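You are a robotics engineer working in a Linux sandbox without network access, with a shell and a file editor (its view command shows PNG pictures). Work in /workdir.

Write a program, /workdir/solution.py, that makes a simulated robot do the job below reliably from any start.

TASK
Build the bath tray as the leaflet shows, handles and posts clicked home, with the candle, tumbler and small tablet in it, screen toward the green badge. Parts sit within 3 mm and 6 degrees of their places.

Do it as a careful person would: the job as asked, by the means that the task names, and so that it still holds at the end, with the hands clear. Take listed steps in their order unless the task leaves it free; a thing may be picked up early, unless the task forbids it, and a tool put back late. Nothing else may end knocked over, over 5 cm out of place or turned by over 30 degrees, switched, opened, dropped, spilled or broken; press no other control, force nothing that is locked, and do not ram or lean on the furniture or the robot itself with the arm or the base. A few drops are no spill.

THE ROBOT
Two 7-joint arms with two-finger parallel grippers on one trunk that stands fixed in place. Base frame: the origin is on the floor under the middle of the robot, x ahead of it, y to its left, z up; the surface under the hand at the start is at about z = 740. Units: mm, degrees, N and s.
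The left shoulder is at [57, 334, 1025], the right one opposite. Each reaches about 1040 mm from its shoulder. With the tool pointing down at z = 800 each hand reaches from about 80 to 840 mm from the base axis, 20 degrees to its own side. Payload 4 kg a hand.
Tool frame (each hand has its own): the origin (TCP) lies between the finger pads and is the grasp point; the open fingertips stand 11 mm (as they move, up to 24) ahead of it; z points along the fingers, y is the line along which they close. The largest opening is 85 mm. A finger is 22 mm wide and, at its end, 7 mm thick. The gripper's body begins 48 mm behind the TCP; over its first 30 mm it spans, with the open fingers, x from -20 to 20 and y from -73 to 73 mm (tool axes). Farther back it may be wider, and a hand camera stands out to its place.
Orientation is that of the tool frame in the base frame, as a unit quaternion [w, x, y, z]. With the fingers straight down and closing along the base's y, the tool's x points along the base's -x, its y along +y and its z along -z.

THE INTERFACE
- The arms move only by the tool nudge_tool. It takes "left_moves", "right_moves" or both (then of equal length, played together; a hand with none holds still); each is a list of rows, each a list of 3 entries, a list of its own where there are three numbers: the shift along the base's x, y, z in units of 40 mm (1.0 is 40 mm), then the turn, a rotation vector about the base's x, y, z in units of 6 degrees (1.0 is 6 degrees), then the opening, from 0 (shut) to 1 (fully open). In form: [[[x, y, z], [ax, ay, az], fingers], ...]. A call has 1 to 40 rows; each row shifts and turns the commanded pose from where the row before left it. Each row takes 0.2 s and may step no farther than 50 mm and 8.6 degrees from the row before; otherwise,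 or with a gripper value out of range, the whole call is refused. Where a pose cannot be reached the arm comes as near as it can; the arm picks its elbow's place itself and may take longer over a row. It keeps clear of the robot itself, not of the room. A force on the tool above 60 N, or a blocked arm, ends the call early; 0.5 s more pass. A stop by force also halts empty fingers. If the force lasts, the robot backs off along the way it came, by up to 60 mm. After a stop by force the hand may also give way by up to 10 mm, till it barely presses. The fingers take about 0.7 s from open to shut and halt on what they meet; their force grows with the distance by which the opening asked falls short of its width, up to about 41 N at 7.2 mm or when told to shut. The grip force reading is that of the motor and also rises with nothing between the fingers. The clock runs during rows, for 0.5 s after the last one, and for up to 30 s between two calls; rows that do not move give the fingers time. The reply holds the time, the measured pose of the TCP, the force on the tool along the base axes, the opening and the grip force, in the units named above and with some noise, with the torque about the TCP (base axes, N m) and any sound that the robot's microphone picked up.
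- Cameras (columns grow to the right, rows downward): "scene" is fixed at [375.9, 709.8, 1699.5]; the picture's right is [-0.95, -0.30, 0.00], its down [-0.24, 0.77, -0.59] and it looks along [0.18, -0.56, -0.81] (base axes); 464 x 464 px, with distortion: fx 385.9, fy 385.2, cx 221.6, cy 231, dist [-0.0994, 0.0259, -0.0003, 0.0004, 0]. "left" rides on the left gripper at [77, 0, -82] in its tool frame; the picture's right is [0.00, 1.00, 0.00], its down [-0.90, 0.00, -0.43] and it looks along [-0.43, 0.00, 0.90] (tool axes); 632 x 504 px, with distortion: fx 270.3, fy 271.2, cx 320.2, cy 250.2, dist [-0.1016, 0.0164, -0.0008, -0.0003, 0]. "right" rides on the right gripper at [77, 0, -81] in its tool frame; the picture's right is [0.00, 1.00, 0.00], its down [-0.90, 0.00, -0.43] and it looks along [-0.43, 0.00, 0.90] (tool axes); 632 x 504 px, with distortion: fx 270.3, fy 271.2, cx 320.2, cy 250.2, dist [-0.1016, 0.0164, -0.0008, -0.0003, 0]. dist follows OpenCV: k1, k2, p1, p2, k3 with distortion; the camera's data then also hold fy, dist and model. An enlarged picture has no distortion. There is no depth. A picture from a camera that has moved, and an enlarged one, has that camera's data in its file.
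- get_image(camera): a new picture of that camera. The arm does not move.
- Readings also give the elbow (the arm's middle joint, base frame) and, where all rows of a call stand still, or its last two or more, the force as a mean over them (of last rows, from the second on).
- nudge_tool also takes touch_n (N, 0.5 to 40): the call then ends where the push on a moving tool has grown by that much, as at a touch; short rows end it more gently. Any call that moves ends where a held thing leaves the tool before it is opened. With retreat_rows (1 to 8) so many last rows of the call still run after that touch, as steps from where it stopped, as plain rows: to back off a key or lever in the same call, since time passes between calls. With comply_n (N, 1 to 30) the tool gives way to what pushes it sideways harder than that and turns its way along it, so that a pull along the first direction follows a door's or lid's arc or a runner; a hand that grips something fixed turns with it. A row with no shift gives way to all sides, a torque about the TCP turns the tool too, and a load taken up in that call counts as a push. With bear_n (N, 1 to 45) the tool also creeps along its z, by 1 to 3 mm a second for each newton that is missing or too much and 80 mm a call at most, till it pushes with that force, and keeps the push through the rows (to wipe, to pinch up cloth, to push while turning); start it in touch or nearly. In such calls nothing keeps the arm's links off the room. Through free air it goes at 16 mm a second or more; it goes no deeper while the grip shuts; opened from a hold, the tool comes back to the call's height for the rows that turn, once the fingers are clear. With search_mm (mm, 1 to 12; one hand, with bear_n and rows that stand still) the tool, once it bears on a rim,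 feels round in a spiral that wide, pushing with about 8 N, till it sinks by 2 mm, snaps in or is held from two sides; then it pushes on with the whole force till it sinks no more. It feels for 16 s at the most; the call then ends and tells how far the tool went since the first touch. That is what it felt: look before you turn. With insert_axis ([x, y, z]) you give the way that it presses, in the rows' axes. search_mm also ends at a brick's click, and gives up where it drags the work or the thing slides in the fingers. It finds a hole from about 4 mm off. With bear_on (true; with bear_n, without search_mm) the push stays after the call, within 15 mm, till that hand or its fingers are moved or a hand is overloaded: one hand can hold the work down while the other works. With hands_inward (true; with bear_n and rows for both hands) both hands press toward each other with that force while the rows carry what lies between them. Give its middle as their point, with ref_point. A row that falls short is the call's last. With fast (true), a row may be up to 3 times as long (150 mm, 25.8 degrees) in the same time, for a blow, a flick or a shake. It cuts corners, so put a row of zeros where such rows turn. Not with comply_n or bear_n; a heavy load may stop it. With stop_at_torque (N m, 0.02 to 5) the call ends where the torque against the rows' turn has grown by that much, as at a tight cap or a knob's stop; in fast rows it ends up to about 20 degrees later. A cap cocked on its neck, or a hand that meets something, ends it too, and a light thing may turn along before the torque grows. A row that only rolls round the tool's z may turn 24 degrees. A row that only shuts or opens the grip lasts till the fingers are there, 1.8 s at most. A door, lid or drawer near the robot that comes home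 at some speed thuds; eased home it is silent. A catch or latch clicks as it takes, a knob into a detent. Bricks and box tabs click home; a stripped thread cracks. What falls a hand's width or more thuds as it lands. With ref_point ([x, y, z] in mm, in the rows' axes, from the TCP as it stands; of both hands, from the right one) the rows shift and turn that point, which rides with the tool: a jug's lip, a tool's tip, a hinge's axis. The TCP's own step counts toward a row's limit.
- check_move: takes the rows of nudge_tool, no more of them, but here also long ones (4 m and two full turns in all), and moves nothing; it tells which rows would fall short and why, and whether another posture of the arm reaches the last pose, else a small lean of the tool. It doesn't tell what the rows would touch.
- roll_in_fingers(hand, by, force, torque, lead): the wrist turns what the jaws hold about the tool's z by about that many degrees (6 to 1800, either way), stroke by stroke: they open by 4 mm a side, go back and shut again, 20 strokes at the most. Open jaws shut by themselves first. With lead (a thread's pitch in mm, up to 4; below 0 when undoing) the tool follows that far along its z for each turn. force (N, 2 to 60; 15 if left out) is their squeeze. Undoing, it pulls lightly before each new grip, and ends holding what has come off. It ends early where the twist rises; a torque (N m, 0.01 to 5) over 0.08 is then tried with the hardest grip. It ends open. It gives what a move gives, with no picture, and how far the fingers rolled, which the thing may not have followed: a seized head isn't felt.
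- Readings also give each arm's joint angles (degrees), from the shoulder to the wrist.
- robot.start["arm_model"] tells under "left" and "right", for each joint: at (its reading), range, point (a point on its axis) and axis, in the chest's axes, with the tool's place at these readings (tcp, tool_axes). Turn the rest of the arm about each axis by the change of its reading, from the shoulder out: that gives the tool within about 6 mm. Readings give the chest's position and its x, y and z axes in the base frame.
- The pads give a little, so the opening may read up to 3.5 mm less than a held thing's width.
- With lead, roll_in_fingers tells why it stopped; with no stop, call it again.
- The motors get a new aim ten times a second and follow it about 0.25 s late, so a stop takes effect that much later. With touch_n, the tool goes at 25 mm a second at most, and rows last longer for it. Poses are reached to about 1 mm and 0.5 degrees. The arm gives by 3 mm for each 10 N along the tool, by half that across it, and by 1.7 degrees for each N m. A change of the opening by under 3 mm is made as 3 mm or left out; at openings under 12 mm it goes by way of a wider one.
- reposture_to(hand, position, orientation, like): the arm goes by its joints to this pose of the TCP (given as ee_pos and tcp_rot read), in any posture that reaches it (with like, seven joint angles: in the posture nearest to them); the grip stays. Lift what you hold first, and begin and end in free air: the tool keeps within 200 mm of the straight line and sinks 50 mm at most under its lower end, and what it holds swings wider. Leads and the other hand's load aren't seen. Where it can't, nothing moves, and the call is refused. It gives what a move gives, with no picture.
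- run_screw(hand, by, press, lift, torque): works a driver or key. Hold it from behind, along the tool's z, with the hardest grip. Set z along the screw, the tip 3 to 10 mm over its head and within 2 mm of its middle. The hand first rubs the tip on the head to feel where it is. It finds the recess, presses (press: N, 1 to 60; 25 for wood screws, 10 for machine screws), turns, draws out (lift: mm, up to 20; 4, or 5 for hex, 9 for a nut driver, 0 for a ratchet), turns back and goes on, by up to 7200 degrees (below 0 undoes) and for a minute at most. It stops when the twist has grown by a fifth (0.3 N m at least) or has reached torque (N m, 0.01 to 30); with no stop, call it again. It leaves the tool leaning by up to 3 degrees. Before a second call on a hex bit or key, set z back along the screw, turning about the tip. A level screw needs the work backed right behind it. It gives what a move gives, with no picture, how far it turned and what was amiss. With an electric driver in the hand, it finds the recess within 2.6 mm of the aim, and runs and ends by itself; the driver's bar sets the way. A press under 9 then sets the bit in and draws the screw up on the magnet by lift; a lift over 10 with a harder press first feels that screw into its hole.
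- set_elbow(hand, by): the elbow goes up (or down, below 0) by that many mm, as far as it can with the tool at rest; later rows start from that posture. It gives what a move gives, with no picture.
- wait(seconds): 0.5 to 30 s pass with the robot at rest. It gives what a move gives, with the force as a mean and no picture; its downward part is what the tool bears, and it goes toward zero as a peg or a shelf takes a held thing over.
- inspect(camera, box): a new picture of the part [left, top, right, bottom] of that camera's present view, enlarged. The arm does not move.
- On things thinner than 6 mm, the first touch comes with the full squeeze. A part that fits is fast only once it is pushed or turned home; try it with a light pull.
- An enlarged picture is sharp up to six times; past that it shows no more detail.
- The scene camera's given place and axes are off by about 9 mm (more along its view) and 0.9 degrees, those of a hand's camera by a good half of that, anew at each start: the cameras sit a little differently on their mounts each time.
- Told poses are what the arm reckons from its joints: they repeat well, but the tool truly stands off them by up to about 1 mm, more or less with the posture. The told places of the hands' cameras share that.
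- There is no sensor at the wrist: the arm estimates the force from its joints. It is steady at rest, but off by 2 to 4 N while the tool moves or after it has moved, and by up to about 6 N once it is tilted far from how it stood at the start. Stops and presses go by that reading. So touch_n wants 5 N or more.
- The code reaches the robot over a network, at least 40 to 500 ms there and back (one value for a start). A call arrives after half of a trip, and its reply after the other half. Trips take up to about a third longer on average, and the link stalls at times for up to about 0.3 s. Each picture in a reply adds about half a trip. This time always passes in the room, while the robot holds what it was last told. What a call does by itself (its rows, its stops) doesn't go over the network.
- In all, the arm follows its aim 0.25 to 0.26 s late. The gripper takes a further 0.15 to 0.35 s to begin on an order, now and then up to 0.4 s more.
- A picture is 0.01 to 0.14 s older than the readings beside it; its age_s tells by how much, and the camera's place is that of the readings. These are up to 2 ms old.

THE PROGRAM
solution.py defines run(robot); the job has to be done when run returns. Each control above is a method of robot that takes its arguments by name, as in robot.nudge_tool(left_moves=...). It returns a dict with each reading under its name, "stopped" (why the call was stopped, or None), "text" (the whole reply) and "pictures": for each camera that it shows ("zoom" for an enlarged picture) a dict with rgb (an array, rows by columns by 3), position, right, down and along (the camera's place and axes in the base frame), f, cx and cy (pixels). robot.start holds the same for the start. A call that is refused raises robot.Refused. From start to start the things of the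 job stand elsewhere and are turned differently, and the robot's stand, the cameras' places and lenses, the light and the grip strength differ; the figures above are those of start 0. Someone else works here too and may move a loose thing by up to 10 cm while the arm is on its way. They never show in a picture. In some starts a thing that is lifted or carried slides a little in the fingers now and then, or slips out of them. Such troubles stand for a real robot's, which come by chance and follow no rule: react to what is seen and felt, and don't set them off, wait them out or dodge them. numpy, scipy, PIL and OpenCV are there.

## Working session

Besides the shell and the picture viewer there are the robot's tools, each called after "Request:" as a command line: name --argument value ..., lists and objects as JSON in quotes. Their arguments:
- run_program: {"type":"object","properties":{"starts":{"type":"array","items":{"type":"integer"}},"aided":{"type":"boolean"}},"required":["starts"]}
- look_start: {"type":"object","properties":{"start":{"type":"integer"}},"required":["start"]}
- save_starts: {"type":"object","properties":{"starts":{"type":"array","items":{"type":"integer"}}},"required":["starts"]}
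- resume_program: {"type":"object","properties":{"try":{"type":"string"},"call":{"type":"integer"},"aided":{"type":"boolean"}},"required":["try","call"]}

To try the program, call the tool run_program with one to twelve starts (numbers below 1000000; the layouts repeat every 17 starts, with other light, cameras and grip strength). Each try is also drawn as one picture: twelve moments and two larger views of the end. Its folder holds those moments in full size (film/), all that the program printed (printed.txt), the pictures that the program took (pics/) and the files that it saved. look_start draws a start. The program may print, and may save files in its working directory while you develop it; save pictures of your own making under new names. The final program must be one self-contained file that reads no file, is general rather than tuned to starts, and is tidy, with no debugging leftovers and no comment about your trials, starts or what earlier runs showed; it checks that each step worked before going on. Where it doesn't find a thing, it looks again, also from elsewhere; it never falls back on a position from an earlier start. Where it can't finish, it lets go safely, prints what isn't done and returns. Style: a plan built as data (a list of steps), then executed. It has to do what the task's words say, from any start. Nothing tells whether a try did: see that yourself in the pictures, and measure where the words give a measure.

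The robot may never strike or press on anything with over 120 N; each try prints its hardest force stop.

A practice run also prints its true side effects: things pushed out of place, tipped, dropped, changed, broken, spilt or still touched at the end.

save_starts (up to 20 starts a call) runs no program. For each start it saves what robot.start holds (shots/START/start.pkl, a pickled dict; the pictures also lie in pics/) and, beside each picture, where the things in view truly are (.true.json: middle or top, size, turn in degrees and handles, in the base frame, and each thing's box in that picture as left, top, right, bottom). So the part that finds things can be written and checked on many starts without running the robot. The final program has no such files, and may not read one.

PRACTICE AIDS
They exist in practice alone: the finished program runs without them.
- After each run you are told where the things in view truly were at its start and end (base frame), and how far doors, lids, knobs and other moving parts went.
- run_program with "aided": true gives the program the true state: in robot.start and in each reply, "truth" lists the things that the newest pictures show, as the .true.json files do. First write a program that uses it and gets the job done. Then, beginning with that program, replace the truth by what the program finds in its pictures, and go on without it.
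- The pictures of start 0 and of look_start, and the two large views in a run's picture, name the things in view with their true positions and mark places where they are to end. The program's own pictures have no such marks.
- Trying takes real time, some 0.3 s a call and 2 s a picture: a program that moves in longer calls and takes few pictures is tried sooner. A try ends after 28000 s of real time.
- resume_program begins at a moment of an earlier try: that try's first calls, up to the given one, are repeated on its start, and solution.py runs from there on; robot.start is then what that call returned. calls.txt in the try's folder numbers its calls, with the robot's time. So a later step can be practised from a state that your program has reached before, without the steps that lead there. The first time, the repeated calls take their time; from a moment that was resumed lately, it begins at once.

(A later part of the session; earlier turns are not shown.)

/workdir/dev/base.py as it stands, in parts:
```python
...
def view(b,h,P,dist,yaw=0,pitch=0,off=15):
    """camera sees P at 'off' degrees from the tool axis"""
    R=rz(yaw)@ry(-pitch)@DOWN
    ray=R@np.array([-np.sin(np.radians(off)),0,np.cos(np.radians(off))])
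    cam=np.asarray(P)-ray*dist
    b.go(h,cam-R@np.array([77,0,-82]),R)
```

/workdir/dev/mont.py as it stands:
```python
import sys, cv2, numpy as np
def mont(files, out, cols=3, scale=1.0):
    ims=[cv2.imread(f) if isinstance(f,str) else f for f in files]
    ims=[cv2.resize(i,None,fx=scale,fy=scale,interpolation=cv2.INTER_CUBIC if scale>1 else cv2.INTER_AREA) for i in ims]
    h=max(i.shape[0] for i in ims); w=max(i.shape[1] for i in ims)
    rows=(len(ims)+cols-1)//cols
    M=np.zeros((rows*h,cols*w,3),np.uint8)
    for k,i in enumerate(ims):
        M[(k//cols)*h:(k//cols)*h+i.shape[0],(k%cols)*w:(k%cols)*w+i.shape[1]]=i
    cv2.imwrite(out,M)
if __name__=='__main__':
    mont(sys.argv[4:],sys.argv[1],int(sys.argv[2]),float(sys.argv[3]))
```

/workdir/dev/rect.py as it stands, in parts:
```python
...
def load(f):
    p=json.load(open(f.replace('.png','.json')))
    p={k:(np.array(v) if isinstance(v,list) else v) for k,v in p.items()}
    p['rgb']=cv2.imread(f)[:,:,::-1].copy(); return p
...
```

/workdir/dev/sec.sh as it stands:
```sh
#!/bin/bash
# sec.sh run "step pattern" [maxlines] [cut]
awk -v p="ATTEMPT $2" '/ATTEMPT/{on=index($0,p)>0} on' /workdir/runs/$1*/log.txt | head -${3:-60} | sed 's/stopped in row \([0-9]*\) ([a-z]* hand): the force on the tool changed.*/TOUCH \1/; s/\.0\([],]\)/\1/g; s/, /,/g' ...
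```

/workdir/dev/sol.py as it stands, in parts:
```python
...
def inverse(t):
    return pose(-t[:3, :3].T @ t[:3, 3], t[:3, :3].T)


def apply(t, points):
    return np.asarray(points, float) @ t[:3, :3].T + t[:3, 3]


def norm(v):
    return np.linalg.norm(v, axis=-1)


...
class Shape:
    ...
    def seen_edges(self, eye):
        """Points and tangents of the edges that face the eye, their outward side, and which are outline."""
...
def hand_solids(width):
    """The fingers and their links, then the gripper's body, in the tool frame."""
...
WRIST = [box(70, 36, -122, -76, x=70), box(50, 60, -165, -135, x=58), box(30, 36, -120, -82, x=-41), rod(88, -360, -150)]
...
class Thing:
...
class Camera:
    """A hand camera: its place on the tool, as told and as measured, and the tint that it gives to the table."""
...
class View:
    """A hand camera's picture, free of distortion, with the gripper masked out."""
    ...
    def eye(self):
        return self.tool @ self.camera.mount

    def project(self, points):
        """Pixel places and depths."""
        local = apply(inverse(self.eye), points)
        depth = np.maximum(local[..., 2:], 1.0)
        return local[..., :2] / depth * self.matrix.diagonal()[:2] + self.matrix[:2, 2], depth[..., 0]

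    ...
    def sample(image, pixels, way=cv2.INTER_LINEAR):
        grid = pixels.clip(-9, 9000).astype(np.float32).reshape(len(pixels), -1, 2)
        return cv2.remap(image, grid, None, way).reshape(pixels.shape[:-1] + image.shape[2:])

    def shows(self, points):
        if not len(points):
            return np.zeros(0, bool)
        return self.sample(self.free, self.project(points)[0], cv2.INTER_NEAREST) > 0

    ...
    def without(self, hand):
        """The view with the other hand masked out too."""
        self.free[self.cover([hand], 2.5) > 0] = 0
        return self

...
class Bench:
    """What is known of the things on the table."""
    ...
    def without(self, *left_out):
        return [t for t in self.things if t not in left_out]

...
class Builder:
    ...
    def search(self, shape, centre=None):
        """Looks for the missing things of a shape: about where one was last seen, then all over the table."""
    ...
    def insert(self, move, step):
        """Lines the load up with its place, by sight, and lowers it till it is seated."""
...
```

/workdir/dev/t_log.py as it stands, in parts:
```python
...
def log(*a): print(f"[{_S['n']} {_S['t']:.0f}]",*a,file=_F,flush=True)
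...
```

Request:
run_program --starts '[102,103,104]' --aided true

```text
start 102: the program ran to its end; ended at 918 s after 574 calls; force stops 0; side effects: none; picture: runs/015_start102/film.png
truly, at the start (base frame, mm): bath tray frame middle [535.0, 12.0, 759.0], turned -91.0 degrees; peg slat middle [482.0, 459.0, 751.0], turned 179.0 degrees; plain slat middle [482.0, -386.0, 747.0], turned -1.0 degrees; socket slat middle [569.0, 496.0, 755.0], turned -163.0 degrees; plain slat middle [374.0, 366.0, 747.0], turned -166.0 degrees; socket slat middle [545.0, -399.0, 755.0], turned 0.0 degrees; plain slat middle [754.0, 316.0, 747.0], turned 40.0 degrees; peg slat middle [389.0, -444.0, 751.0], turned -17.0 degrees; back bar middle [702.0, -391.0, 747.0], turned 110.0 degrees; grooved ledge middle [602.0, -407.0, 750.0], turned -86.0 degrees; votive dish middle [382.0, 61.0, 753.0], turned -21.0 degrees; tumbler holder middle [380.0, -57.0, 754.0], turned -132.0 degrees; votive candle middle [694.0, 487.0, 763.0], turned -7.0 degrees; tumbler middle [781.0, 167.0, 784.0], turned 50.0 degrees; small tablet middle [728.0, -178.0, 814.0], turned -76.0 degrees; tray handle middle [361.0, 189.0, 751.0], turned -137.0 degrees
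truly, at the end (base frame, mm): bath tray frame middle [536.0, 12.0, 759.0], turned -91.0 degrees; peg slat middle [538.0, 209.0, 779.0], turned 89.0 degrees; plain slat middle [534.0, -120.0, 775.0], turned 89.0 degrees; socket slat middle [536.0, 78.0, 783.0], turned -91.0 degrees; plain slat middle [537.0, 143.0, 775.0], turned -91.0 degrees; socket slat middle [535.0, -54.0, 783.0], turned -91.0 degrees; plain slat middle [536.0, 11.0, 775.0], turned 89.0 degrees; peg slat middle [534.0, -186.0, 779.0], turned 89.0 degrees; back bar middle [562.0, 11.0, 874.0], turned -90.0 degrees; grooved ledge middle [512.0, 12.0, 792.0], turned 89.0 degrees; votive dish middle [538.0, 209.0, 794.0], turned 10.0 degrees; tumbler holder middle [534.0, -186.0, 795.0], turned -162.0 degrees; votive candle middle [538.0, 210.0, 818.0], turned -38.0 degrees; tumbler middle [534.0, -186.0, 839.0], turned 20.0 degrees; small tablet middle [538.0, 13.0, 857.0], turned -90.0 degrees; tray handle middle [539.0, 274.0, 785.0], turned 89.0 degrees
The bath tray is built.

start 103: the program ran to its end; ended at 841 s after 553 calls; force stops 0; side effects: none; picture: runs/015_start103/film.png
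truly, at the start (base frame, mm): bath tray frame middle [530.0, -60.0, 759.0], turned -91.0 degrees; peg slat middle [507.0, 322.0, 751.0], turned 111.0 degrees; plain slat middle [469.0, -474.0, 747.0], turned -2.0 degrees; socket slat middle [673.0, 466.0, 755.0], turned 105.0 degrees; plain slat middle [363.0, 313.0, 747.0], turned -179.0 degrees; socket slat middle [584.0, -451.0, 755.0], turned -12.0 degrees; plain slat middle [718.0, 327.0, 747.0], turned 100.0 degrees; peg slat middle [367.0, -447.0, 751.0], turned 3.0 degrees; back bar middle [835.0, -335.0, 747.0], turned 83.0 degrees; grooved ledge middle [734.0, -544.0, 750.0], turned 91.0 degrees; votive dish middle [374.0, -12.0, 753.0], turned -93.0 degrees; tumbler holder middle [367.0, -106.0, 754.0], turned 119.0 degrees; votive candle middle [710.0, 244.0, 763.0], turned -50.0 degrees; tumbler middle [784.0, 82.0, 784.0], turned -8.0 degrees; small tablet middle [685.0, -227.0, 814.0], turned -106.0 degrees; tray handle middle [382.0, 113.0, 751.0], turned 148.0 degrees
truly, at the end (base frame, mm): bath tray frame middle [530.0, -60.0, 759.0], turned -91.0 degrees; peg slat middle [533.0, 137.0, 779.0], turned 89.0 degrees; plain slat middle [529.0, -192.0, 775.0], turned 89.0 degrees; socket slat middle [531.0, 6.0, 783.0], turned -91.0 degrees; plain slat middle [531.0, -60.0, 775.0], turned 89.0 degrees; socket slat middle [530.0, -126.0, 783.0], turned -91.0 degrees; plain slat middle [532.0, 71.0, 775.0], turned 89.0 degrees; peg slat middle [528.0, -258.0, 779.0], turned 89.0 degrees; back bar middle [556.0, -60.0, 874.0], turned 90.0 degrees; grooved ledge middle [505.0, -60.0, 792.0], turned -90.0 degrees; votive dish middle [533.0, 137.0, 794.0], turned -93.0 degrees; tumbler holder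 middle [528.0, -258.0, 795.0], turned 103.0 degrees; votive candle middle [532.0, 137.0, 818.0], turned -51.0 degrees; tumbler middle [528.0, -259.0, 839.0], turned -42.0 degrees; small tablet middle [532.0, -63.0, 857.0], turned -90.0 degrees; tray handle middle [533.0, 202.0, 785.0], turned 89.0 degrees
The bath tray is built.

start 104: the program ran to its end; ended at 878 s after 539 calls; force stops 0; side effects: none; picture: runs/015_start104/film.png
truly, at the start (base frame, mm): bath tray frame middle [564.0, 27.0, 759.0], turned -90.0 degrees; peg slat middle [466.0, 486.0, 751.0], turned -5.0 degrees; plain slat middle [466.0, -369.0, 747.0], turned 2.0 degrees; socket slat middle [561.0, 476.0, 755.0], turned 1.0 degrees; plain slat middle [387.0, 408.0, 747.0], turned -8.0 degrees; socket slat middle [543.0, -356.0, 755.0], turned 1.0 degrees; plain slat middle [630.0, 453.0, 747.0], turned -4.0 degrees; peg slat middle [371.0, -351.0, 751.0], turned 9.0 degrees; back bar middle [865.0, -307.0, 747.0], turned -165.0 degrees; grooved ledge middle [633.0, -361.0, 750.0], turned -89.0 degrees; votive dish middle [407.0, 95.0, 753.0], turned 66.0 degrees; tumbler holder middle [410.0, -38.0, 754.0], turned 173.0 degrees; votive candle middle [759.0, 186.0, 763.0], turned 101.0 degrees; tumbler middle [790.0, 419.0, 784.0], turned 179.0 degrees; small tablet middle [743.0, -110.0, 814.0], turned -99.0 degrees; tray handle middle [396.0, 238.0, 751.0], turned -146.0 degrees
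truly, at the end (base frame, mm): bath tray frame middle [564.0, 27.0, 759.0], turned -90.0 degrees; peg slat middle [565.0, 225.0, 779.0], turned -90.0 degrees; plain slat middle [564.0, -104.0, 775.0], turned 90.0 degrees; socket slat middle [565.0, 94.0, 783.0], turned -90.0 degrees; plain slat middle [564.0, 27.0, 775.0], turned -90.0 degrees; socket slat middle [565.0, -38.0, 783.0], turned -90.0 degrees; plain slat middle [564.0, 159.0, 775.0], turned -90.0 degrees; peg slat middle [565.0, -170.0, 779.0], turned 90.0 degrees; back bar middle [590.0, 28.0, 874.0], turned -90.0 degrees; grooved ledge middle [540.0, 27.0, 792.0], turned 90.0 degrees; votive dish middle [564.0, 225.0, 794.0], turned 81.0 degrees; tumbler holder middle [564.0, -170.0, 795.0], turned 143.0 degrees; votive candle middle [564.0, 225.0, 818.0], turned 102.0 degrees; tumbler middle [564.0, -169.0, 839.0], turned 135.0 degrees; small tablet middle [566.0, 28.0, 857.0], turned -90.0 degrees; tray handle middle [564.0, 289.0, 785.0], turned 90.0 degrees
The bath tray is built.
```

```bash
cd /workdir; grep -h -e TROUBLE -e REFUSED -e thud -e SEARCH -e " rep " runs/015_*/log.txt | cut -c1-200; dev/sec.sh 015_start102 "handle (right)" 70 170; for s in 102 103 104; do grep -e "tablet" runs/015_start$s/log.txt | grep fit | sed 's/\.0\([],]\)/\1/g; s/, /,/g'| cut -c1-170; done
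```

```text
[1 12]   . l rep 0  [540.2, 500.2, 1040.2] F [-1.0, -1.0, 1.0] w 85.2  
[2 24]   . r rep 0  [540.1, -500.2, 1040.2] F [0.0, 1.0, 1.0] w 85.2  
[210 357] TROUBLE pick things are no longer where they were
[210 357] SEARCH 
[423 695]   . r nud 28  [690.8, -355.3, 933.2] F [-1.0, 3.0, 1.0] w 8.4 stopped in row 6 (right hand): the held thing left the tool; the commanded pose is now the measured one heard: thud
[423 695] TROUBLE insert it slipped out of the fingers
[423 695] SEARCH 
[1 12]   . l rep 0  [539.8, 499.8, 1040.0] F [0.0, -0.0, -0.0] w 85.1  
[2 23]   . r rep 0  [539.8, -499.3, 1040.3] F [-0.0, -1.0, 0.0] w 85.1  
[257 443]   . l rep 0  [480.0, 500.0, 1080.0] F [-1.0, -0.0, 1.0] w 46.1  
[258 444] TROUBLE hand_over the arm has no posture for that pose
[1 12]   . l rep 0  [540.0, 500.2, 1040.1] F [1.0, -0.0, -0.0] w 85.2  
[2 24]   . r rep 0  [540.4, -500.4, 1039.6] F [-0.0, 0.0, 3.0] w 85.2  
[207 344] ATTEMPT handle (right)
[207 344] PICK left handle at [382,-258,751] site (-42,0,16.5) tilt 0 tip 0 gap 10 cost 0.2 to [520,12,823]
[208 351]   . r nud 14  [479.7,-500,1038.9] F [-0,1,-1] w 59.2  
[209 357]   . l nud 26  [390.4,-217.4,815] F [-1,-0,1] w 53.2  
[210 357]   fit confirm handle 1 sup 0.31 n 168 dbt 0.84 d [4.2,6.6,0.1] r [-0,-0,2.4] at [386.2,-251.6,751.1] ERR [25.2,-440.6,0.1] tilt 90
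[210 357] TROUBLE pick things are no longer where they were
[210 357] ATTEMPT handle (right)
[210 357] SEARCH 
[211 364]   . l nud 26  [479.7,500.6,1038.1] F [-2,-3,2] w 53.2  
[212 367]   . r nud 11  [425.7,-310.8,949.5] F [1,-0,0] w 85.2  
[214 370]   . r nud 8  [310,-245.5,949.1] F [1,-0,1] w 85.2  
[216 375]   . r nud 24  [311.6,-270.1,949.6] F [1,0,1] w 85.2  
[217 375] TAKE_STOCK ['handle']
[217 375] TAKE_STOCK -> ['missing','last','handle',[376.4,-335.7,751],[-0.99,0.13,-0]]
[217 375] PICK left handle at [376,-336,751] site (-42,0,16.5) tilt 8 tip 0 gap 10 cost 0.7 to [520,12,826]
[218 383]   . r nud 14  [478.1,-500.3,1039] F [-2,0,0] w 85.2  
[219 389]   . l nud 28  [382.9,-284.6,813] F [-1,-2,0] w 53.2  
[220 391]   . l nud 3  [382.8,-284.4,813.3] F [-1,-2,0] w 53.2  
[221 392]   . l nud 3  [382.8,-284.4,813.2] F [-1,-2,0] w 53.2  
[222 392]   fit confirm handle 1 sup 0.78 n 153 dbt 0.27 d [-1.3,0.8,0] r [0,0,-0.3] at [375.1,-334.8,751] ERR [14.1,-523.8,0] tilt 90
[223 393]   . l nud 1  [381.5,-286.7,802.4] F [-0,-2,1] w 53.2  
[224 395]   . l nud 8 {'touch_n': 10} [380.6,-291.3,765.6] F [-1,-2,2] w 53.2  
[225 398]   . l nud 5  [380.7,-291.3,765.9] F [-1,-2,2] w 33.2  
[226 399]   . l nud 3  [380.1,-291.8,790.6] F [-1,-3,0] w 33.2  
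[226 399] HAND_OVER 
[227 403]   . l nud 19  [478.2,13.8,851.4] F [-1,-4,2] w 33.2  
[228 403]   fit measure_load handle 1 sup 0.86 n 130 dbt 0.73 d [0.1,0.4,0.7] r [-0,0.1,-0.2] at [519.8,-0.4,837.7] ERR [158.8,-189.4,86.7] tilt 90
[229 408]   . r nud 16  [517.1,-88.4,923.6] F [-0,2,0] w 34.8  
[230 410]   . r nud 3  [517.1,-88.3,923.6] F [-0,2,-0] w 34.8  
[231 411]   . r nud 3  [517.2,-55.9,891.4] F [0,-1,-0] w 34.8  
[232 412]   . l nud 1  [478.4,13.8,851.7] F [-1,-4,1] w 33.2  
[234 412]   fit measure_load handle 2 sup 0.76 n 214 dbt 0.52 d [0.1,-0.4,-0.3] r [0,0.4,-0.4] at [520.2,-0.8,837.7] ERR [159.2,-189.8,86.7] tilt 90
[235 413]   . r nud 1  [517.2,-43,878.6] F [0,2,2] w 34.8  
[236 416]   . r nud 8 {'touch_n': 10} [517.9,-17.6,853.3] F [1,1,0] w 34.8  
[237 418]   . r nud 5  [517.7,-17.4,853.1] F [-2,0,4] w 22.0  
[238 420]   . l nud 3  [478.2,13.4,852.5] F [-1,-5,2] w 46.4  
[239 421]   . l nud 4  [478.3,49.1,888.2] F [-0,-4,1] w 46.4  
[240 422]   . l nud 2  [478.8,91.9,931.1] F [0,-4,1] w 46.4  
[241 426]   . l nud 16  [480.3,499.6,1039.3] F [-1,-4,2] w 46.4  
[241 426] INSERT 
[242 429]   . r nud 12  [528.8,-250,839.7] F [-1,1,-0] w 22.0  
[243 430]   . r nud 3  [528.9,-249.9,839.9] F [-1,1,-0] w 22.0  
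[245 430]   fit anchor frame 1 sup 0.91 n 639 dbt 0.82 d [0.7,-1.8,0] r [-0,-0,-0] at [536,11.1,759.9] ERR [1,-0.9,0.9] tilt 0
[245 430]   fit measure_load handle 2 sup 0.80 n 228 dbt 0.22 d [-0.8,-0.1,0.1] r [-0.1,0.3,0] at [530.2,-249.9,817.4] ERR [169.2,-438.9,66.4] tilt 90
[246 433]   . r nud 3  [529.1,-250,826.9] F [0,-1,-1] w 22.0  
[248 433]   fit anchor frame 1 sup 0.92 n 659 dbt 0.80 d [0.8,-1.7,-0.1] r [-0,-0,-0] at [535.9,10.8,759.9] ERR [0.9,-1.2,0.9] tilt 0
[248 433]   fit measure_load handle 2 sup 0.75 n 231 dbt 0.21 d [-0.1,-0.1,0.1] r [-0,0,0.1] at [530.5,-250.3,804.5] ERR [169.5,-439.3,53.5] tilt 90
[249 434]   . r nud 1  [531.9,-248.5,824] F [-1,1,-0] w 22.0  
[250 435]   . r nud 1  [531.7,-249.5,821.3] F [0,1,1] w 22.0  
[251 439]   . r nud 12 {'touch_n': 10} [531.2,-249.1,809.5] F [-0,1,0] w 22.0 TOUCH 12
[253 439]   fit anchor frame 1 sup 0.94 n 628 dbt 0.76 d [0.9,-2.4,-0.3] r [0,-0,-0] at [536,10.7,759.8] ERR [1,-1.3,0.8] tilt 0
[253 439]   fit measure_load handle 2 sup 0.75 n 230 dbt 0.20 d [-0.1,-0.1,-0.3] r [-0,0,0.1] at [532.7,-249.4,786.8] ERR [171.7,-438.4,35.8] tilt 90
[254 440]   . r nud 1  [531.3,-249.2,809.5] F [-0,1,0] w 22.0  
[255 442]   . r nud 3  [531.2,-249.2,809.6] F [-0,1,-0] w 37.6  
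[256 444]   . r nud 4  [531.1,-249.3,860.7] F [1,0,1] w 37.6  
[256 444] CHECK 
[258 444]   fit anchor frame 1 sup 0.94 n 633 dbt 0.74 d [0.5,-2.3,-0.6] r [0,-0,-0] at [536,10.6,759.7] ERR [1,-1.4,0.7] tilt 0
[258 444]   fit check handle 2 sup 0.89 n 304 dbt 0.21 d [-0.4,-1.4,0.7] r [-3.7,-0.2,0.2] at [532.8,-250.5,786.5] ERR [171.8,-439.5,35.5] tilt 90
[258 444] PRESS 
[259 446]   . r nud 2  [530.9,-249.3,856.9] F [-1,1,1] w 37.6  
[260 448]   . r nud 3  [530.9,-249.3,857] F [-1,1,1] w 0.0  
[261 450]   . r nud 7 {'touch_n': 10} [531,-249.9,829.3] F [1,-0,0] w 0.0  
[262 451]   . r nud 3  [531.2,-249.6,826.7] F [-1,-1,1] w 0.0  
[263 452]   . r nud 3  [531.3,-249.5,826.7] F [-2,-1,6] w 0.0  
[264 454]   . r nud 3  [531.3,-249.4,826.6] F [-4,-2,12] w 0.0  
[265 455]   . r nud 3  [531.3,-249.4,826.5] F [-6,-2,17] w 0.0  
[266 456]   . r nud 3  [531.3,-249.2,826.4] F [-7,-2,23] w 0.0  
[267 457]   . r nud 3  [531,-249.5,825.5] F [-8,-3,27] w 0.0  heard: snap
[268 459]   . r nud 3  [531,-249.5,825.4] F [-9,-4,33] w 0.0  
[269 460]   . r nud 5  [530.9,-249.7,856.3] F [-1,1,1] w 0.0  
[546 871]   fit confirm tablet 1 sup 0.92 n 208 dbt 0.28 d [0.4,0.6,-0] r [-0,-0.1,-0.3] at [730.4,-178.1,814.5] ERR [2.4,-0.1,0.5] tilt 16
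[554 884]   fit measure_load tablet 2 sup 0.90 n 196 dbt 0.54 d [0.2,-0.6,0.8] r [-1.5,0.1,0.1] at [511.5,12.3,892.5] ERR [0.5,-0.7,2.5] tilt 1
[557 886]   fit measure_load tablet 2 sup 0.91 n 195 dbt 0.47 d [0.1,0.1,0.1] r [-0.1,0,-0] at [511.4,13.4,880.1] ERR [0.4,-0.6,2.1] tilt 1
[562 892]   fit measure_load tablet 2 sup 0.95 n 199 dbt 0.37 d [0,1.3,0.3] r [-0.1,0,0.1] at [510.6,15,865] ERR [-0.4,1,3] tilt 1
[573 913]   fit check tablet 3 sup 0.90 n 424 dbt 0.17 d [0.4,1.2,-0.9] r [0.2,-0.7,-0] at [538.4,13.7,856.4] ERR [0.4,0.7,-0.6] tilt 23
[520 792]   fit confirm tablet 1 sup 0.96 n 203 dbt 0.29 d [0.7,-0.4,-0] r [0,-0.1,-0.2] at [685.4,-226.9,813.7] ERR [0.4,0.1,-0.3] tilt 16
[530 807]   fit measure_load tablet 2 sup 0.90 n 182 dbt 0.57 d [-0.4,1.3,0.4] r [-0.1,0.5,0.3] at [505.4,-59.1,894.3] ERR [0.4,1.9,2.3] tilt 1
[533 809]   fit measure_load tablet 2 sup 0.89 n 191 dbt 0.57 d [0.3,1.3,0.3] r [-0.2,0.1,0] at [504.6,-57.6,878.2] ERR [0.6,3.4,2.2] tilt 0
[541 816]   fit measure_load tablet 2 sup 0.87 n 191 dbt 0.41 d [0.2,2.1,0.1] r [0.2,0,0] at [504.5,-57.1,863.9] ERR [0.5,5.9,1.9] tilt 0
[552 836]   fit check tablet 3 sup 0.90 n 446 dbt 0.16 d [0,-1.7,0.2] r [-0.2,-0.6,0.1] at [532,-60.9,856.9] ERR [-0,2.1,-0.1] tilt 24
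[508 824]   fit confirm tablet 1 sup 0.90 n 194 dbt 0.29 d [1.3,-0.1,-0.1] r [0,-0.2,-0] at [744.1,-111.4,814] ERR [1.1,-1.4,0] tilt 16
[516 838]   fit measure_load tablet 2 sup 0.92 n 269 dbt 0.68 d [-0.1,0.7,-1.1] r [-0.1,0.3,0] at [536.6,29.5,889.7] ERR [-0.4,-0.5,0.7] tilt 0
[519 840]   fit measure_load tablet 2 sup 0.94 n 269 dbt 0.72 d [0.1,0.1,0.2] r [-0.1,-0.2,-0] at [537.1,27.9,878.7] ERR [0.1,-0.1,0.7] tilt 0
[527 848]   fit measure_load tablet 2 sup 0.95 n 272 dbt 1.03 d [0.1,0.2,-0.5] r [0.3,-0,0.1] at [539.2,29,861.9] ERR [0.2,-0,-0.1] tilt 0
[538 872]   fit check tablet 3 sup 0.93 n 478 dbt 0.13 d [0.3,-0.3,0.3] r [0.1,-0.7,-0] at [566.3,27.3,857] ERR [0.3,-0.7,-0] tilt 24
```

View /workdir/runs/015_start102/film.png

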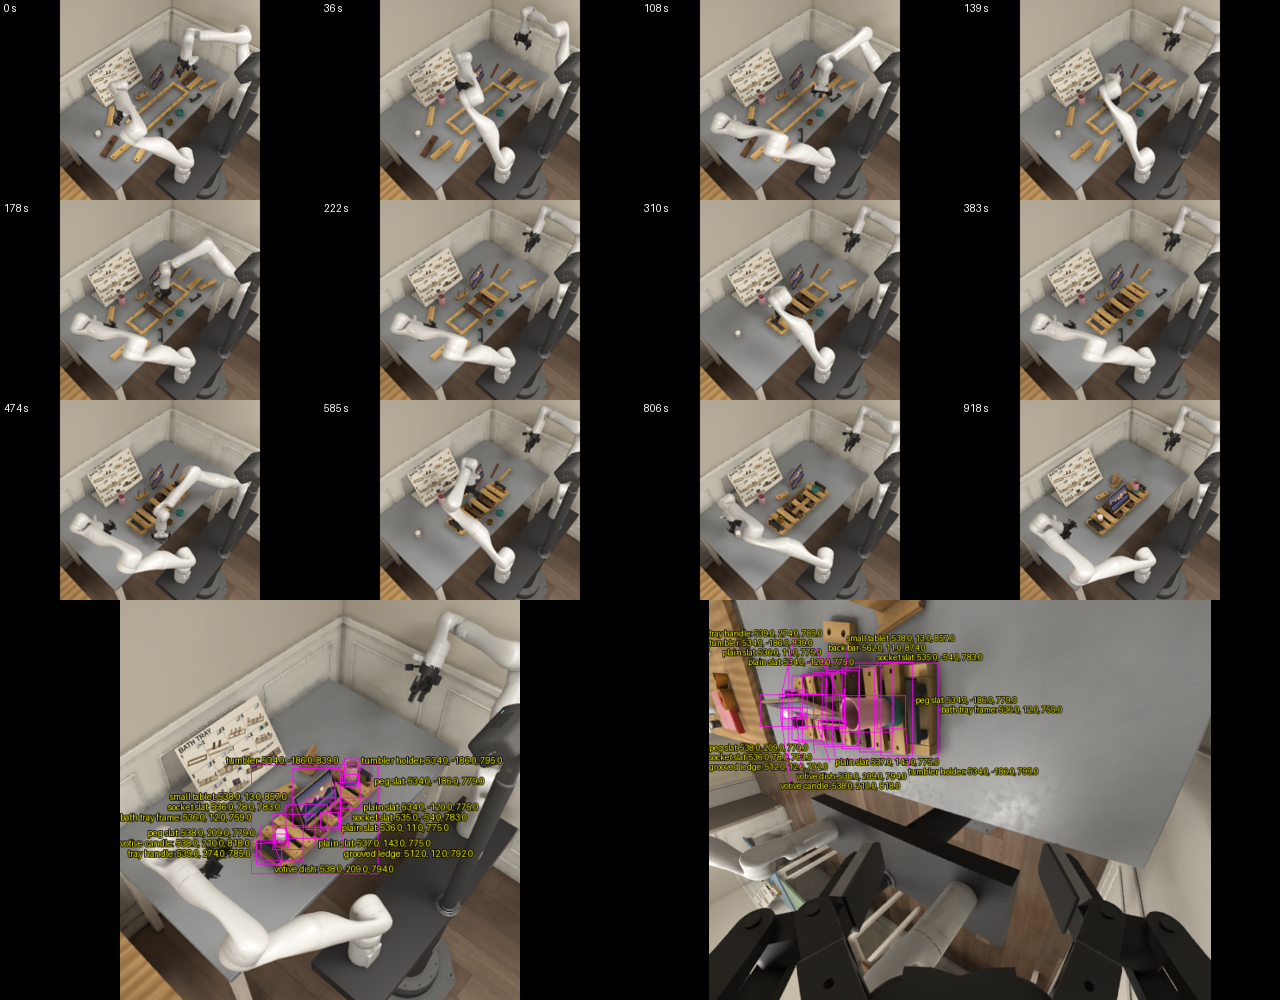

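```bash
cd /workdir && cat > dev/fits.py <<'E'
import sys,pickle,glob,os; sys.path.insert(0,'/workdir/dev')
from sol import *; import sol
from mont import mont
SHAPES={v.name:v for v in list(globals().values()) if isinstance(v,Shape)}
def entries(run):
    d=glob.glob(f'/workdir/runs/{run}')[0]; f=open(d+'/fits.pkl','rb'); out=[]
    while True:
        try: e=pickle.load(f); e['dir']=d; out.append(e)
        except EOFError: return out
_idx={}
def picfile(d,call):
    if d not in _idx:
        calls=[int(l.split()[0]) for l in open(d+'/calls.txt') if l.split()[-1] in('get_image','inspect')]
        files=sorted(f for f in glob.glob(d+'/pics/*.png') if not os.path.basename(f).startswith('000'))
        files.sort(key=lambda f:int(os.path.basename(f).split('_')[0]))
        assert len(calls)==len(files),(len(calls),len(files)); _idx[d]=dict(zip(calls,files))
    return _idx[d][call]
def getviews(e,anchored=True):
    out=[]
    for p in e['views']:
        c=Camera.__new__(Camera); vars(c).update(p['cam'])
        v=View(dict(p['pic'],rgb=cv2.imread(picfile(e['dir'],p['call']))[:,:,::-1]),c,p['width'],p['tool'])
        if anchored: v.tool=p['now']
        for t,w in p['hands']: v.without((t,hand_solids(w)+WRIST))
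        out.append(v)
    return out
def getthings(e):
    th=[Thing(SHAPES[n],p) for n,p,c in e['others']]
    for t,(n,p,c) in zip(th,e['others']): t.carrier=None if c is None else th[c]
    me=None
    if 'thing' in e: me=th[e['index']] if e['index'] is not None else Thing(SHAPES[e['thing'][0]],e['thing'][1])
    return me,th
def getbench(e):
    th=getthings(e)[1]; B=Bench(th[0]); B.things=th
    B.outline=cv2.convexHull(np.array([(370,-450),(370,500),(780,500),(780,-450)],np.float32)); return B
def draw(view,things,scale=1):
    im=cv2.resize(view.rgb[:,:,::-1].astype(np.uint8),None,fx=scale,fy=scale,interpolation=cv2.INTER_CUBIC); eye=view.eye[:3,3]
    for t in things:
        at,out,ol=t.shape.seen_edges(apply(inverse(t.pose),eye)); at=apply(t.pose,at); k=view.shows(at)
        for (x,y),o in zip(((view.project(at[k])[0]+.5)*scale-.5).round().astype(int),ol[k]): im[y:y+2,x:x+2]=(0,0,255) if o else (0,255,0)
    return im
def crop(v,things,p,r=75,size=300):
    u,d=v.project(np.array(p,float)); h=max(8,int(r*v.matrix[0,0]/d)); sc=max(1,int(np.ceil(size/2/h)))
    im=draw(v,things,sc); M=np.array([[1,0,-(u[0]-h)*sc],[0,1,-(u[1]-h)*sc]],float)*size/(2*h*sc)
    return cv2.warpAffine(im,M,(size,size))
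def r(v,n=1): return (np.round(np.asarray(v,float),n)+0.0).tolist()
E
cat > dev/t20.py <<'E'
from fits import *
import re,collections
S=collections.defaultdict(list)
for run in sys.argv[1:]:
  for f in glob.glob(f'/workdir/runs/{run}*/log.txt'):
    for l in open(f):
        m=re.search(r'fit (\w+) ([a-z ]+) (\d) sup (\S+) n (\d+) dbt (\S+) d (\[.*?\]) r (\[.*?\]) at \[.*?\](?: ERR (\[.*?\]))?',l)
        if m: S[m[1],m[2]].append([int(m[3]),float(m[4]),float(m[6]),norm(np.array(eval(m[7]))),norm(np.array(eval(m[8]))),norm(np.array(eval(m[9]))[:2]) if m[9] else np.nan])
for k in sorted(S):
    a=np.array(S[k]); e=a[:,5][a[:,5]<30]
    print(*k,len(a),f'views {a[:,0].mean():.1f} sup {a[:,1].min():.2f}/{np.median(a[:,1]):.2f} dbt {a[:,2].max():.1f} d {np.median(a[:,3]):.1f}/{a[:,3].max():.1f} r {a[:,4].max():.1f}',f'err {np.median(e):.1f}/{e.max():.1f}' if len(e) else '')
E
cd dev; python3 t20.py 015; cd ..; sed -n '/^\[25[0-9] /p;/^\[26[0-9] /p' runs/015_start103/log.txt | cut -c1-170; python3 dev/mont.py dev/m.png 1 0.8 runs/015_start103/f541_tablet.jpg runs/015_start103/f552_tablet.jpg
```

```text
anchor frame 162 views 1.0 sup 0.71/0.90 dbt 0.9 d 2.6/6.4 r 0.0 err 1.4/2.9
check back bar 3 views 2.0 sup 0.91/0.98 dbt 0.5 d 0.6/0.8 r 0.5 err 0.4/1.4
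check candle 3 views 2.0 sup 0.95/0.96 dbt 0.4 d 1.0/1.0 r 0.6 err 0.6/0.8
check grooved ledge 3 views 2.0 sup 0.95/0.96 dbt 0.3 d 0.2/0.4 r 0.7 err 1.3/1.4
check handle 6 views 2.0 sup 0.75/0.83 dbt 0.2 d 1.3/1.6 r 3.7 err 0.7/1.4
check peg slat 6 views 2.0 sup 0.89/0.92 dbt 0.2 d 0.4/0.5 r 0.3 err 0.7/0.9
check plain slat 9 views 2.0 sup 0.94/0.96 dbt 0.2 d 0.2/0.6 r 0.5 err 0.7/1.1
check post 7 views 2.1 sup 0.77/0.86 dbt 0.3 d 2.0/2.7 r 1.0 err 0.3/0.3
check socket slat 6 views 2.0 sup 0.87/0.89 dbt 0.2 d 0.3/0.5 r 0.8 err 0.4/1.1
check tablet 3 views 3.0 sup 0.90/0.90 dbt 0.2 d 1.6/1.7 r 0.7 err 0.8/2.1
check tumbler 3 views 2.0 sup 0.90/0.90 dbt 0.5 d 1.4/1.6 r 0.1 err 0.7/0.7
check tumbler holder 3 views 2.0 sup 0.87/0.88 dbt 0.2 d 0.4/0.5 r 0.1 err 0.6/1.0
check votive dish 3 views 2.0 sup 0.89/0.93 dbt 0.3 d 0.5/0.5 r 0.2 err 1.0/1.4
confirm back bar 4 views 1.0 sup 0.92/0.95 dbt 0.4 d 1.4/2.1 r 0.2 err 1.1/1.4
confirm candle 3 views 1.0 sup 0.77/0.91 dbt 0.4 d 0.5/1.0 r 0.0 err 0.6/1.2
confirm grooved ledge 3 views 1.0 sup 0.97/0.97 dbt 0.3 d 0.4/1.8 r 0.0 err 0.3/0.7
confirm handle 8 views 1.0 sup 0.31/0.74 dbt 0.8 d 1.1/7.8 r 2.4 err 0.4/0.7
confirm peg slat 6 views 1.0 sup 0.91/0.98 dbt 0.4 d 0.7/1.8 r 0.2 err 0.8/1.8
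confirm plain slat 9 views 1.0 sup 0.91/0.98 dbt 0.4 d 0.7/2.3 r 0.2 err 0.6/1.1
confirm post 6 views 2.0 sup 0.87/0.90 dbt 0.3 d 1.4/1.8 r 0.1 err 1.0/1.0
confirm post block 6 views 1.0 sup 0.58/0.69 dbt 0.9 d 1.2/1.8 r 1.3 
confirm socket slat 6 views 1.0 sup 0.87/0.91 dbt 0.4 d 1.4/1.9 r 0.2 err 0.6/1.4
confirm tablet 3 views 1.0 sup 0.90/0.92 dbt 0.3 d 0.8/1.3 r 0.3 err 1.8/2.4
confirm tumbler 3 views 1.0 sup 0.89/0.90 dbt 0.3 d 0.3/1.3 r 0.0 err 0.7/0.8
confirm tumbler holder 3 views 1.0 sup 0.84/0.86 dbt 0.3 d 0.5/1.8 r 0.0 err 0.9/0.9
confirm votive dish 3 views 1.0 sup 0.88/0.95 dbt 0.4 d 0.5/2.0 r 0.0 err 1.0/1.1
gone votive dish 1 views 1.0 sup 0.32/0.32 dbt 1.5 d 0.5/0.5 r 0.0 err 1.3/1.3
measure_load back bar 9 views 2.0 sup 0.83/0.95 dbt 0.4 d 0.4/1.1 r 0.3 err 0.6/1.9
measure_load candle 9 views 2.0 sup 0.56/0.73 dbt 5.2 d 0.9/2.9 r 4.1 err 0.6/2.6
measure_load grooved ledge 9 views 2.0 sup 0.89/0.95 dbt 0.3 d 0.1/1.0 r 0.4 err 0.9/1.8
measure_load handle 32 views 1.8 sup 0.72/0.80 dbt 2.9 d 0.6/5.6 r 3.2 err 0.6/5.4
measure_load peg slat 18 views 2.0 sup 0.87/0.93 dbt 0.2 d 0.3/4.6 r 0.8 err 0.8/1.6
measure_load plain slat 27 views 2.0 sup 0.85/0.95 dbt 0.2 d 0.4/2.1 r 0.4 err 0.9/1.6
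measure_load post 18 views 2.0 sup 0.82/0.94 dbt 1.5 d 0.3/1.7 r 0.4 err 0.6/0.8
measure_load socket slat 20 views 2.0 sup 0.83/0.91 dbt 0.2 d 0.3/4.5 r 0.7 err 0.7/1.1
measure_load tablet 9 views 2.0 sup 0.87/0.91 dbt 1.0 d 1.3/2.1 r 1.5 err 0.9/5.9
measure_load tumbler 9 views 2.0 sup 0.81/0.86 dbt 0.5 d 0.7/1.8 r 0.6 err 0.6/1.1
measure_load tumbler holder 9 views 2.0 sup 0.92/0.93 dbt 0.4 d 0.2/1.4 r 0.5 err 0.8/0.9
measure_load votive dish 9 views 2.0 sup 0.92/0.96 dbt 0.8 d 0.4/3.0 r 0.4 err 0.6/1.6
measure_tray frame 14 views 1.1 sup 0.76/0.91 dbt 0.3 d 2.3/2.9 r 0.3 err 1.1/1.7
[250 416]   . r nud 5  [404.3, 149.7, 765.8] F [0.0, -0.0, 1.0] w 32.6  
[251 417]   . r nud 3  [404.5, 149.3, 789.9] F [1.0, -3.0, 0.0] w 32.6  
[251 417] HAND_OVER 
[252 420]   . r nud 13  [563.8, 13.9, 869.6] F [2.0, -0.0, -0.0] w 32.6  
[253 420]   fit measure_load handle 1 sup 0.75 n 134 dbt 1.42 d [-0.4, -0.5, -0.7] r [0.3, -0.4, 0.3] at [520.4, 0.6, 858.2] ERR [-0.6, -1.4, -0.8] tilt 45
[254 422]   . l nud 1  [479.3, 499.4, 1078.0] F [-2.0, 0.0, -0.0] w 46.1  
[255 423]   . l nud 2  [479.8, 530.0, 1129.6] F [-2.0, 0.0, 0.0] w 46.1  
[256 424]   . l nud 1  [479.9, 529.8, 1129.5] F [-2.0, 0.0, 0.0] w 46.1  
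[257 443]   . l rep 0  [480.0, 500.0, 1080.0] F [-1.0, -0.0, 1.0] w 46.1  
[258 444]   . l nud 3  [480.1, 499.5, 1039.9] F [-1.0, 0.0, 0.0] w 46.1  
[258 444] TROUBLE hand_over the arm has no posture for that pose
[258 444] ATTEMPT handle (left)
[258 444] PUT_BACK 
[258 444] SET_DOWN 
[259 448]   . r nud 13  [404.7, 151.9, 795.5] F [1.0, -2.0, 1.0] w 32.6  
[260 448]   fit measure_load handle 1 sup 0.74 n 133 dbt 1.28 d [-0.2, 0.8, 0.6] r [-0.3, 0.1, -0.5] at [381.6, 114.8, 781.0] ERR [-0.4, -0.2, 0.0] tilt 90
[261 449]   . r nud 2  [404.6, 151.3, 783.4] F [1.0, -1.0, 2.0] w 32.6  
[262 451]   . r nud 10 {'touch_n': 8} [405.7, 151.5, 765.9] F [0.0, -3.0, 4.0] w 32.6  
[263 453]   . r nud 3  [405.4, 151.4, 763.3] F [0.0, -1.0, 1.0] w 48.0  
[264 454]   . r nud 4  [405.1, 151.3, 814.0] F [-0.0, -2.0, 0.0] w 48.0  
[264 454] PICK right handle at [381.0, 113.0, 751.0] site (42, 0, 16.5) tilt 0 tip 0 gap 10 cost 0.0 to [526.0, -10.0, 848.0]
[265 458]   . r nud 6  [360.2, 78.7, 816.2] F [0.0, -1.0, 0.0] w 53.1  
[266 458]   fit confirm handle 1 sup 0.73 n 160 dbt 0.26 d [1.4, 2.8, 0.0] r [0.0, -0.0, 0.3] at [382.9, 115.3, 751.0] ERR [-0.1, 0.3, 0.0] tilt 90
[267 459]   . r nud 1  [361.4, 82.1, 801.7] F [-0.0, -1.0, -0.0] w 53.1  
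[268 461]   . r nud 8 {'touch_n': 10} [361.8, 81.0, 765.2] F [0.0, -1.0, 0.0] w 53.1  
[269 464]   . r nud 5  [361.9, 81.0, 765.6] F [1.0, -2.0, 0.0] w 32.6  
```

View /workdir/dev/m.png

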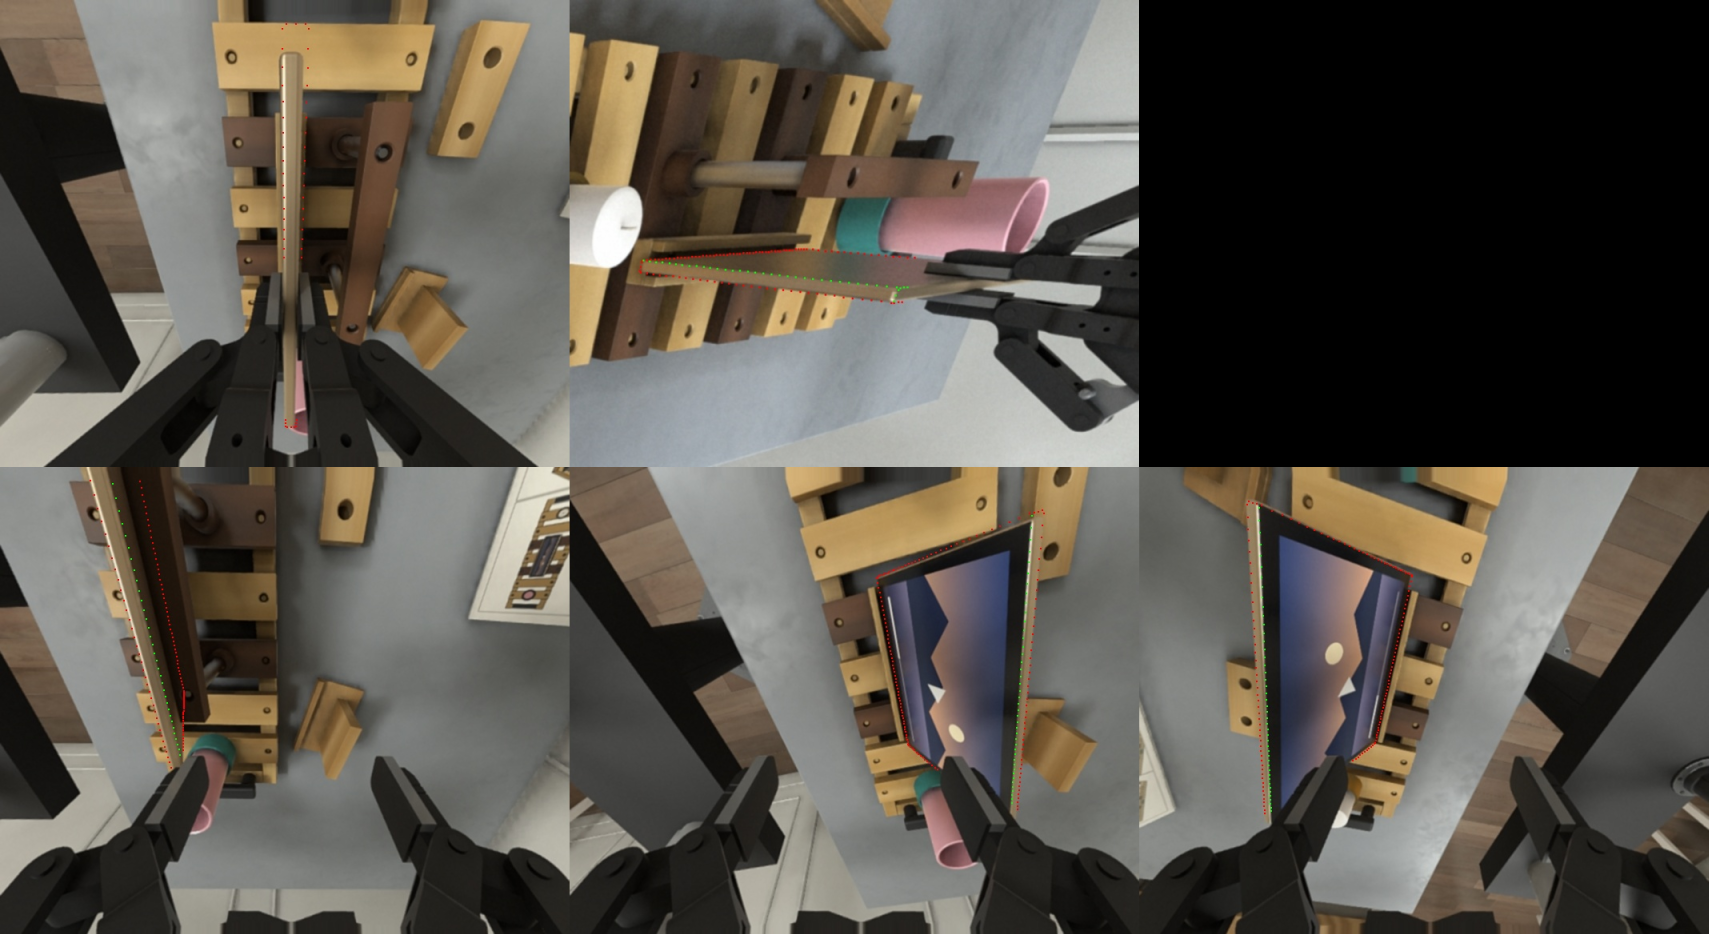

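```bash
cd /workdir && python3 - <<'E'
import re,glob,numpy as np
for f in sorted(glob.glob('runs/015*/log.txt')):
    for l in open(f):
        m=re.search(r'fit (measure_load|check post).* d (\[.*?\]) r (\[.*?\])',l)
        if m and (np.linalg.norm(eval(m[2]))>2.4 or np.linalg.norm(eval(m[3]))>2 or 'check' in m[1]): print(f[14:17],l.strip().replace(', ',',').replace('fit measure_load','')[:170])
E
```

```text
102 [194 332]    peg slat 2 sup 0.90 n 304 dbt 0.17 d [-0.9,-0.3,-4.5] r [-0.2,-0.2,-0.3] at [531.9,-187.2,807.8] ERR [-0.1,0.8,0.8] tilt 0
102 [279 482]    handle 1 sup 0.81 n 148 dbt 2.93 d [-4.1,-0.7,-2.7] r [-0.3,1.6,0.9] at [515.6,-0.0,831.2] ERR [-5.4,-0.0,-3.8] tilt 45
102 [284 491]    handle 2 sup 0.76 n 229 dbt 0.55 d [5.1,-0.4,2.3] r [1.2,-0.8,-1.4] at [520.7,-0.3,833.6] ERR [-0.3,-0.3,-1.4] tilt 45
102 [343 568]   fit check post 2 sup 0.86 n 171 dbt 0.29 d [-0.3,-0.6,2.6] r [-1.0,-0.1,-0.0] at [561.3,76.4,832.4]
102 [349 582]   fit check post 3 sup 0.77 n 256 dbt 0.34 d [-0.9,0.6,2.1] r [0.0,0.3,-0.0] at [560.9,77.6,832.3]
102 [382 630]   fit check post 2 sup 0.82 n 163 dbt 0.29 d [0.1,0.2,1.7] r [-0.3,-0.2,-0.0] at [560.3,-53.4,832.6]
102 [486 788]    votive dish 2 sup 0.95 n 68 dbt 0.81 d [0.7,-0.4,-2.9] r [0.0,0.2,0.0] at [539.2,211.3,823.7] ERR [0.2,0.3,0.7] tilt 1
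102 [508 816]    candle 2 sup 0.61 n 63 dbt 1.75 d [0.6,-0.6,0.1] r [0.6,3.2,0.0] at [539.1,207.9,854.4] ERR [0.1,-0.1,0.4] tilt 0
102 [516 825]    candle 2 sup 0.76 n 20 dbt 4.83 d [-2.1,0.5,-2.0] r [-1.1,-3.4,-0.0] at [536.4,209.5,816.3] ERR [-2.6,0.5,-2.7] tilt 2
103 [40 129]    socket slat 2 sup 0.93 n 394 dbt 0.14 d [-1.1,0.5,-3.6] r [-0.2,0.1,-0.4] at [528.9,6.7,813.3] ERR [0.9,-0.3,1.3] tilt 0
103 [51 138]    socket slat 2 sup 0.89 n 401 dbt 0.15 d [0.1,0.1,-4.5] r [-0.6,0.0,-0.1] at [532.0,5.7,784.4] ERR [1.0,-0.3,1.4] tilt 0
103 [331 544]   fit check post 2 sup 0.88 n 150 dbt 0.34 d [-0.1,-0.2,2.0] r [-0.3,0.0,0.0] at [556.6,5.2,832.1]
103 [363 582]   fit check post 2 sup 0.90 n 171 dbt 0.34 d [-0.1,-0.5,2.1] r [-0.2,-0.0,-0.0] at [554.5,-127.3,832.5]
103 [480 738]    candle 2 sup 0.73 n 53 dbt 1.11 d [1.6,-0.3,1.6] r [1.2,3.9,-0.0] at [534.9,138.7,841.7] ERR [1.9,-0.3,0.7] tilt 0
104 [202 372]    handle 1 sup 0.72 n 117 dbt 2.58 d [-1.2,-2.1,-2.1] r [0.0,-2.0,2.4] at [519.8,-1.6,830.7] ERR [123.8,-239.6,79.7] tilt 90
104 [207 380]    handle 2 sup 0.72 n 219 dbt 0.70 d [0.8,2.4,2.2] r [0.5,2.3,-2.2] at [520.8,1.0,832.6] ERR [124.8,-237.0,81.6] tilt 90
104 [249 448]    handle 1 sup 0.92 n 113 dbt 0.72 d [-0.0,-0.7,-1.4] r [-1.2,1.9,0.8] at [519.4,-2.7,833.3] ERR [0.4,-0.7,-1.7] tilt 45
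104 [321 549]   fit check post 2 sup 0.87 n 151 dbt 0.28 d [0.1,0.1,1.9] r [-0.4,0.1,-0.0] at [589.3,94.0,832.1] ERR [0.3,-0.0,1.1] tilt 0
104 [356 600]   fit check post 2 sup 0.83 n 165 dbt 0.35 d [0.3,-0.0,1.7] r [-0.4,0.3,0.0] at [589.3,-38.7,831.8]
104 [470 766]    candle 2 sup 0.70 n 69 dbt 0.87 d [0.5,-0.1,1.2] r [0.6,2.9,0.0] at [564.1,224.5,854.2] ERR [0.1,-0.5,1.2] tilt 0
```

```bash
cd /workdir/dev && cat > t21.py <<'E'
from fits import *
ims=[]
for run in ('015_start104','015_start102'):
    e=[e for e in entries(run) if e['who']=='check' and e['thing'][0]=='tablet'][0]
    V=getviews(e); P=e['result']
    xs=np.arange(-110,110,.33); zs=np.arange(145,-10,-.33); G=np.stack(np.broadcast_arrays(xs[None],-3.5,zs[:,None]),-1)
    for v in V[1:]:
        im=v.sample(v.rgb,v.project(apply(P,G))[0])[:,:,::-1].astype(np.uint8).copy()
        for x in (-100,-90,90,100): im[::6,int((x+110)/.33)]=(0,255,0)
        for z in (0,10,125,135): im[int((145-z)/.33),::6]=(0,255,0)
        ims.append(im)
mont(ims,'m.png',2)
E
python3 t21.py && echo ok
```

```text
ok
```

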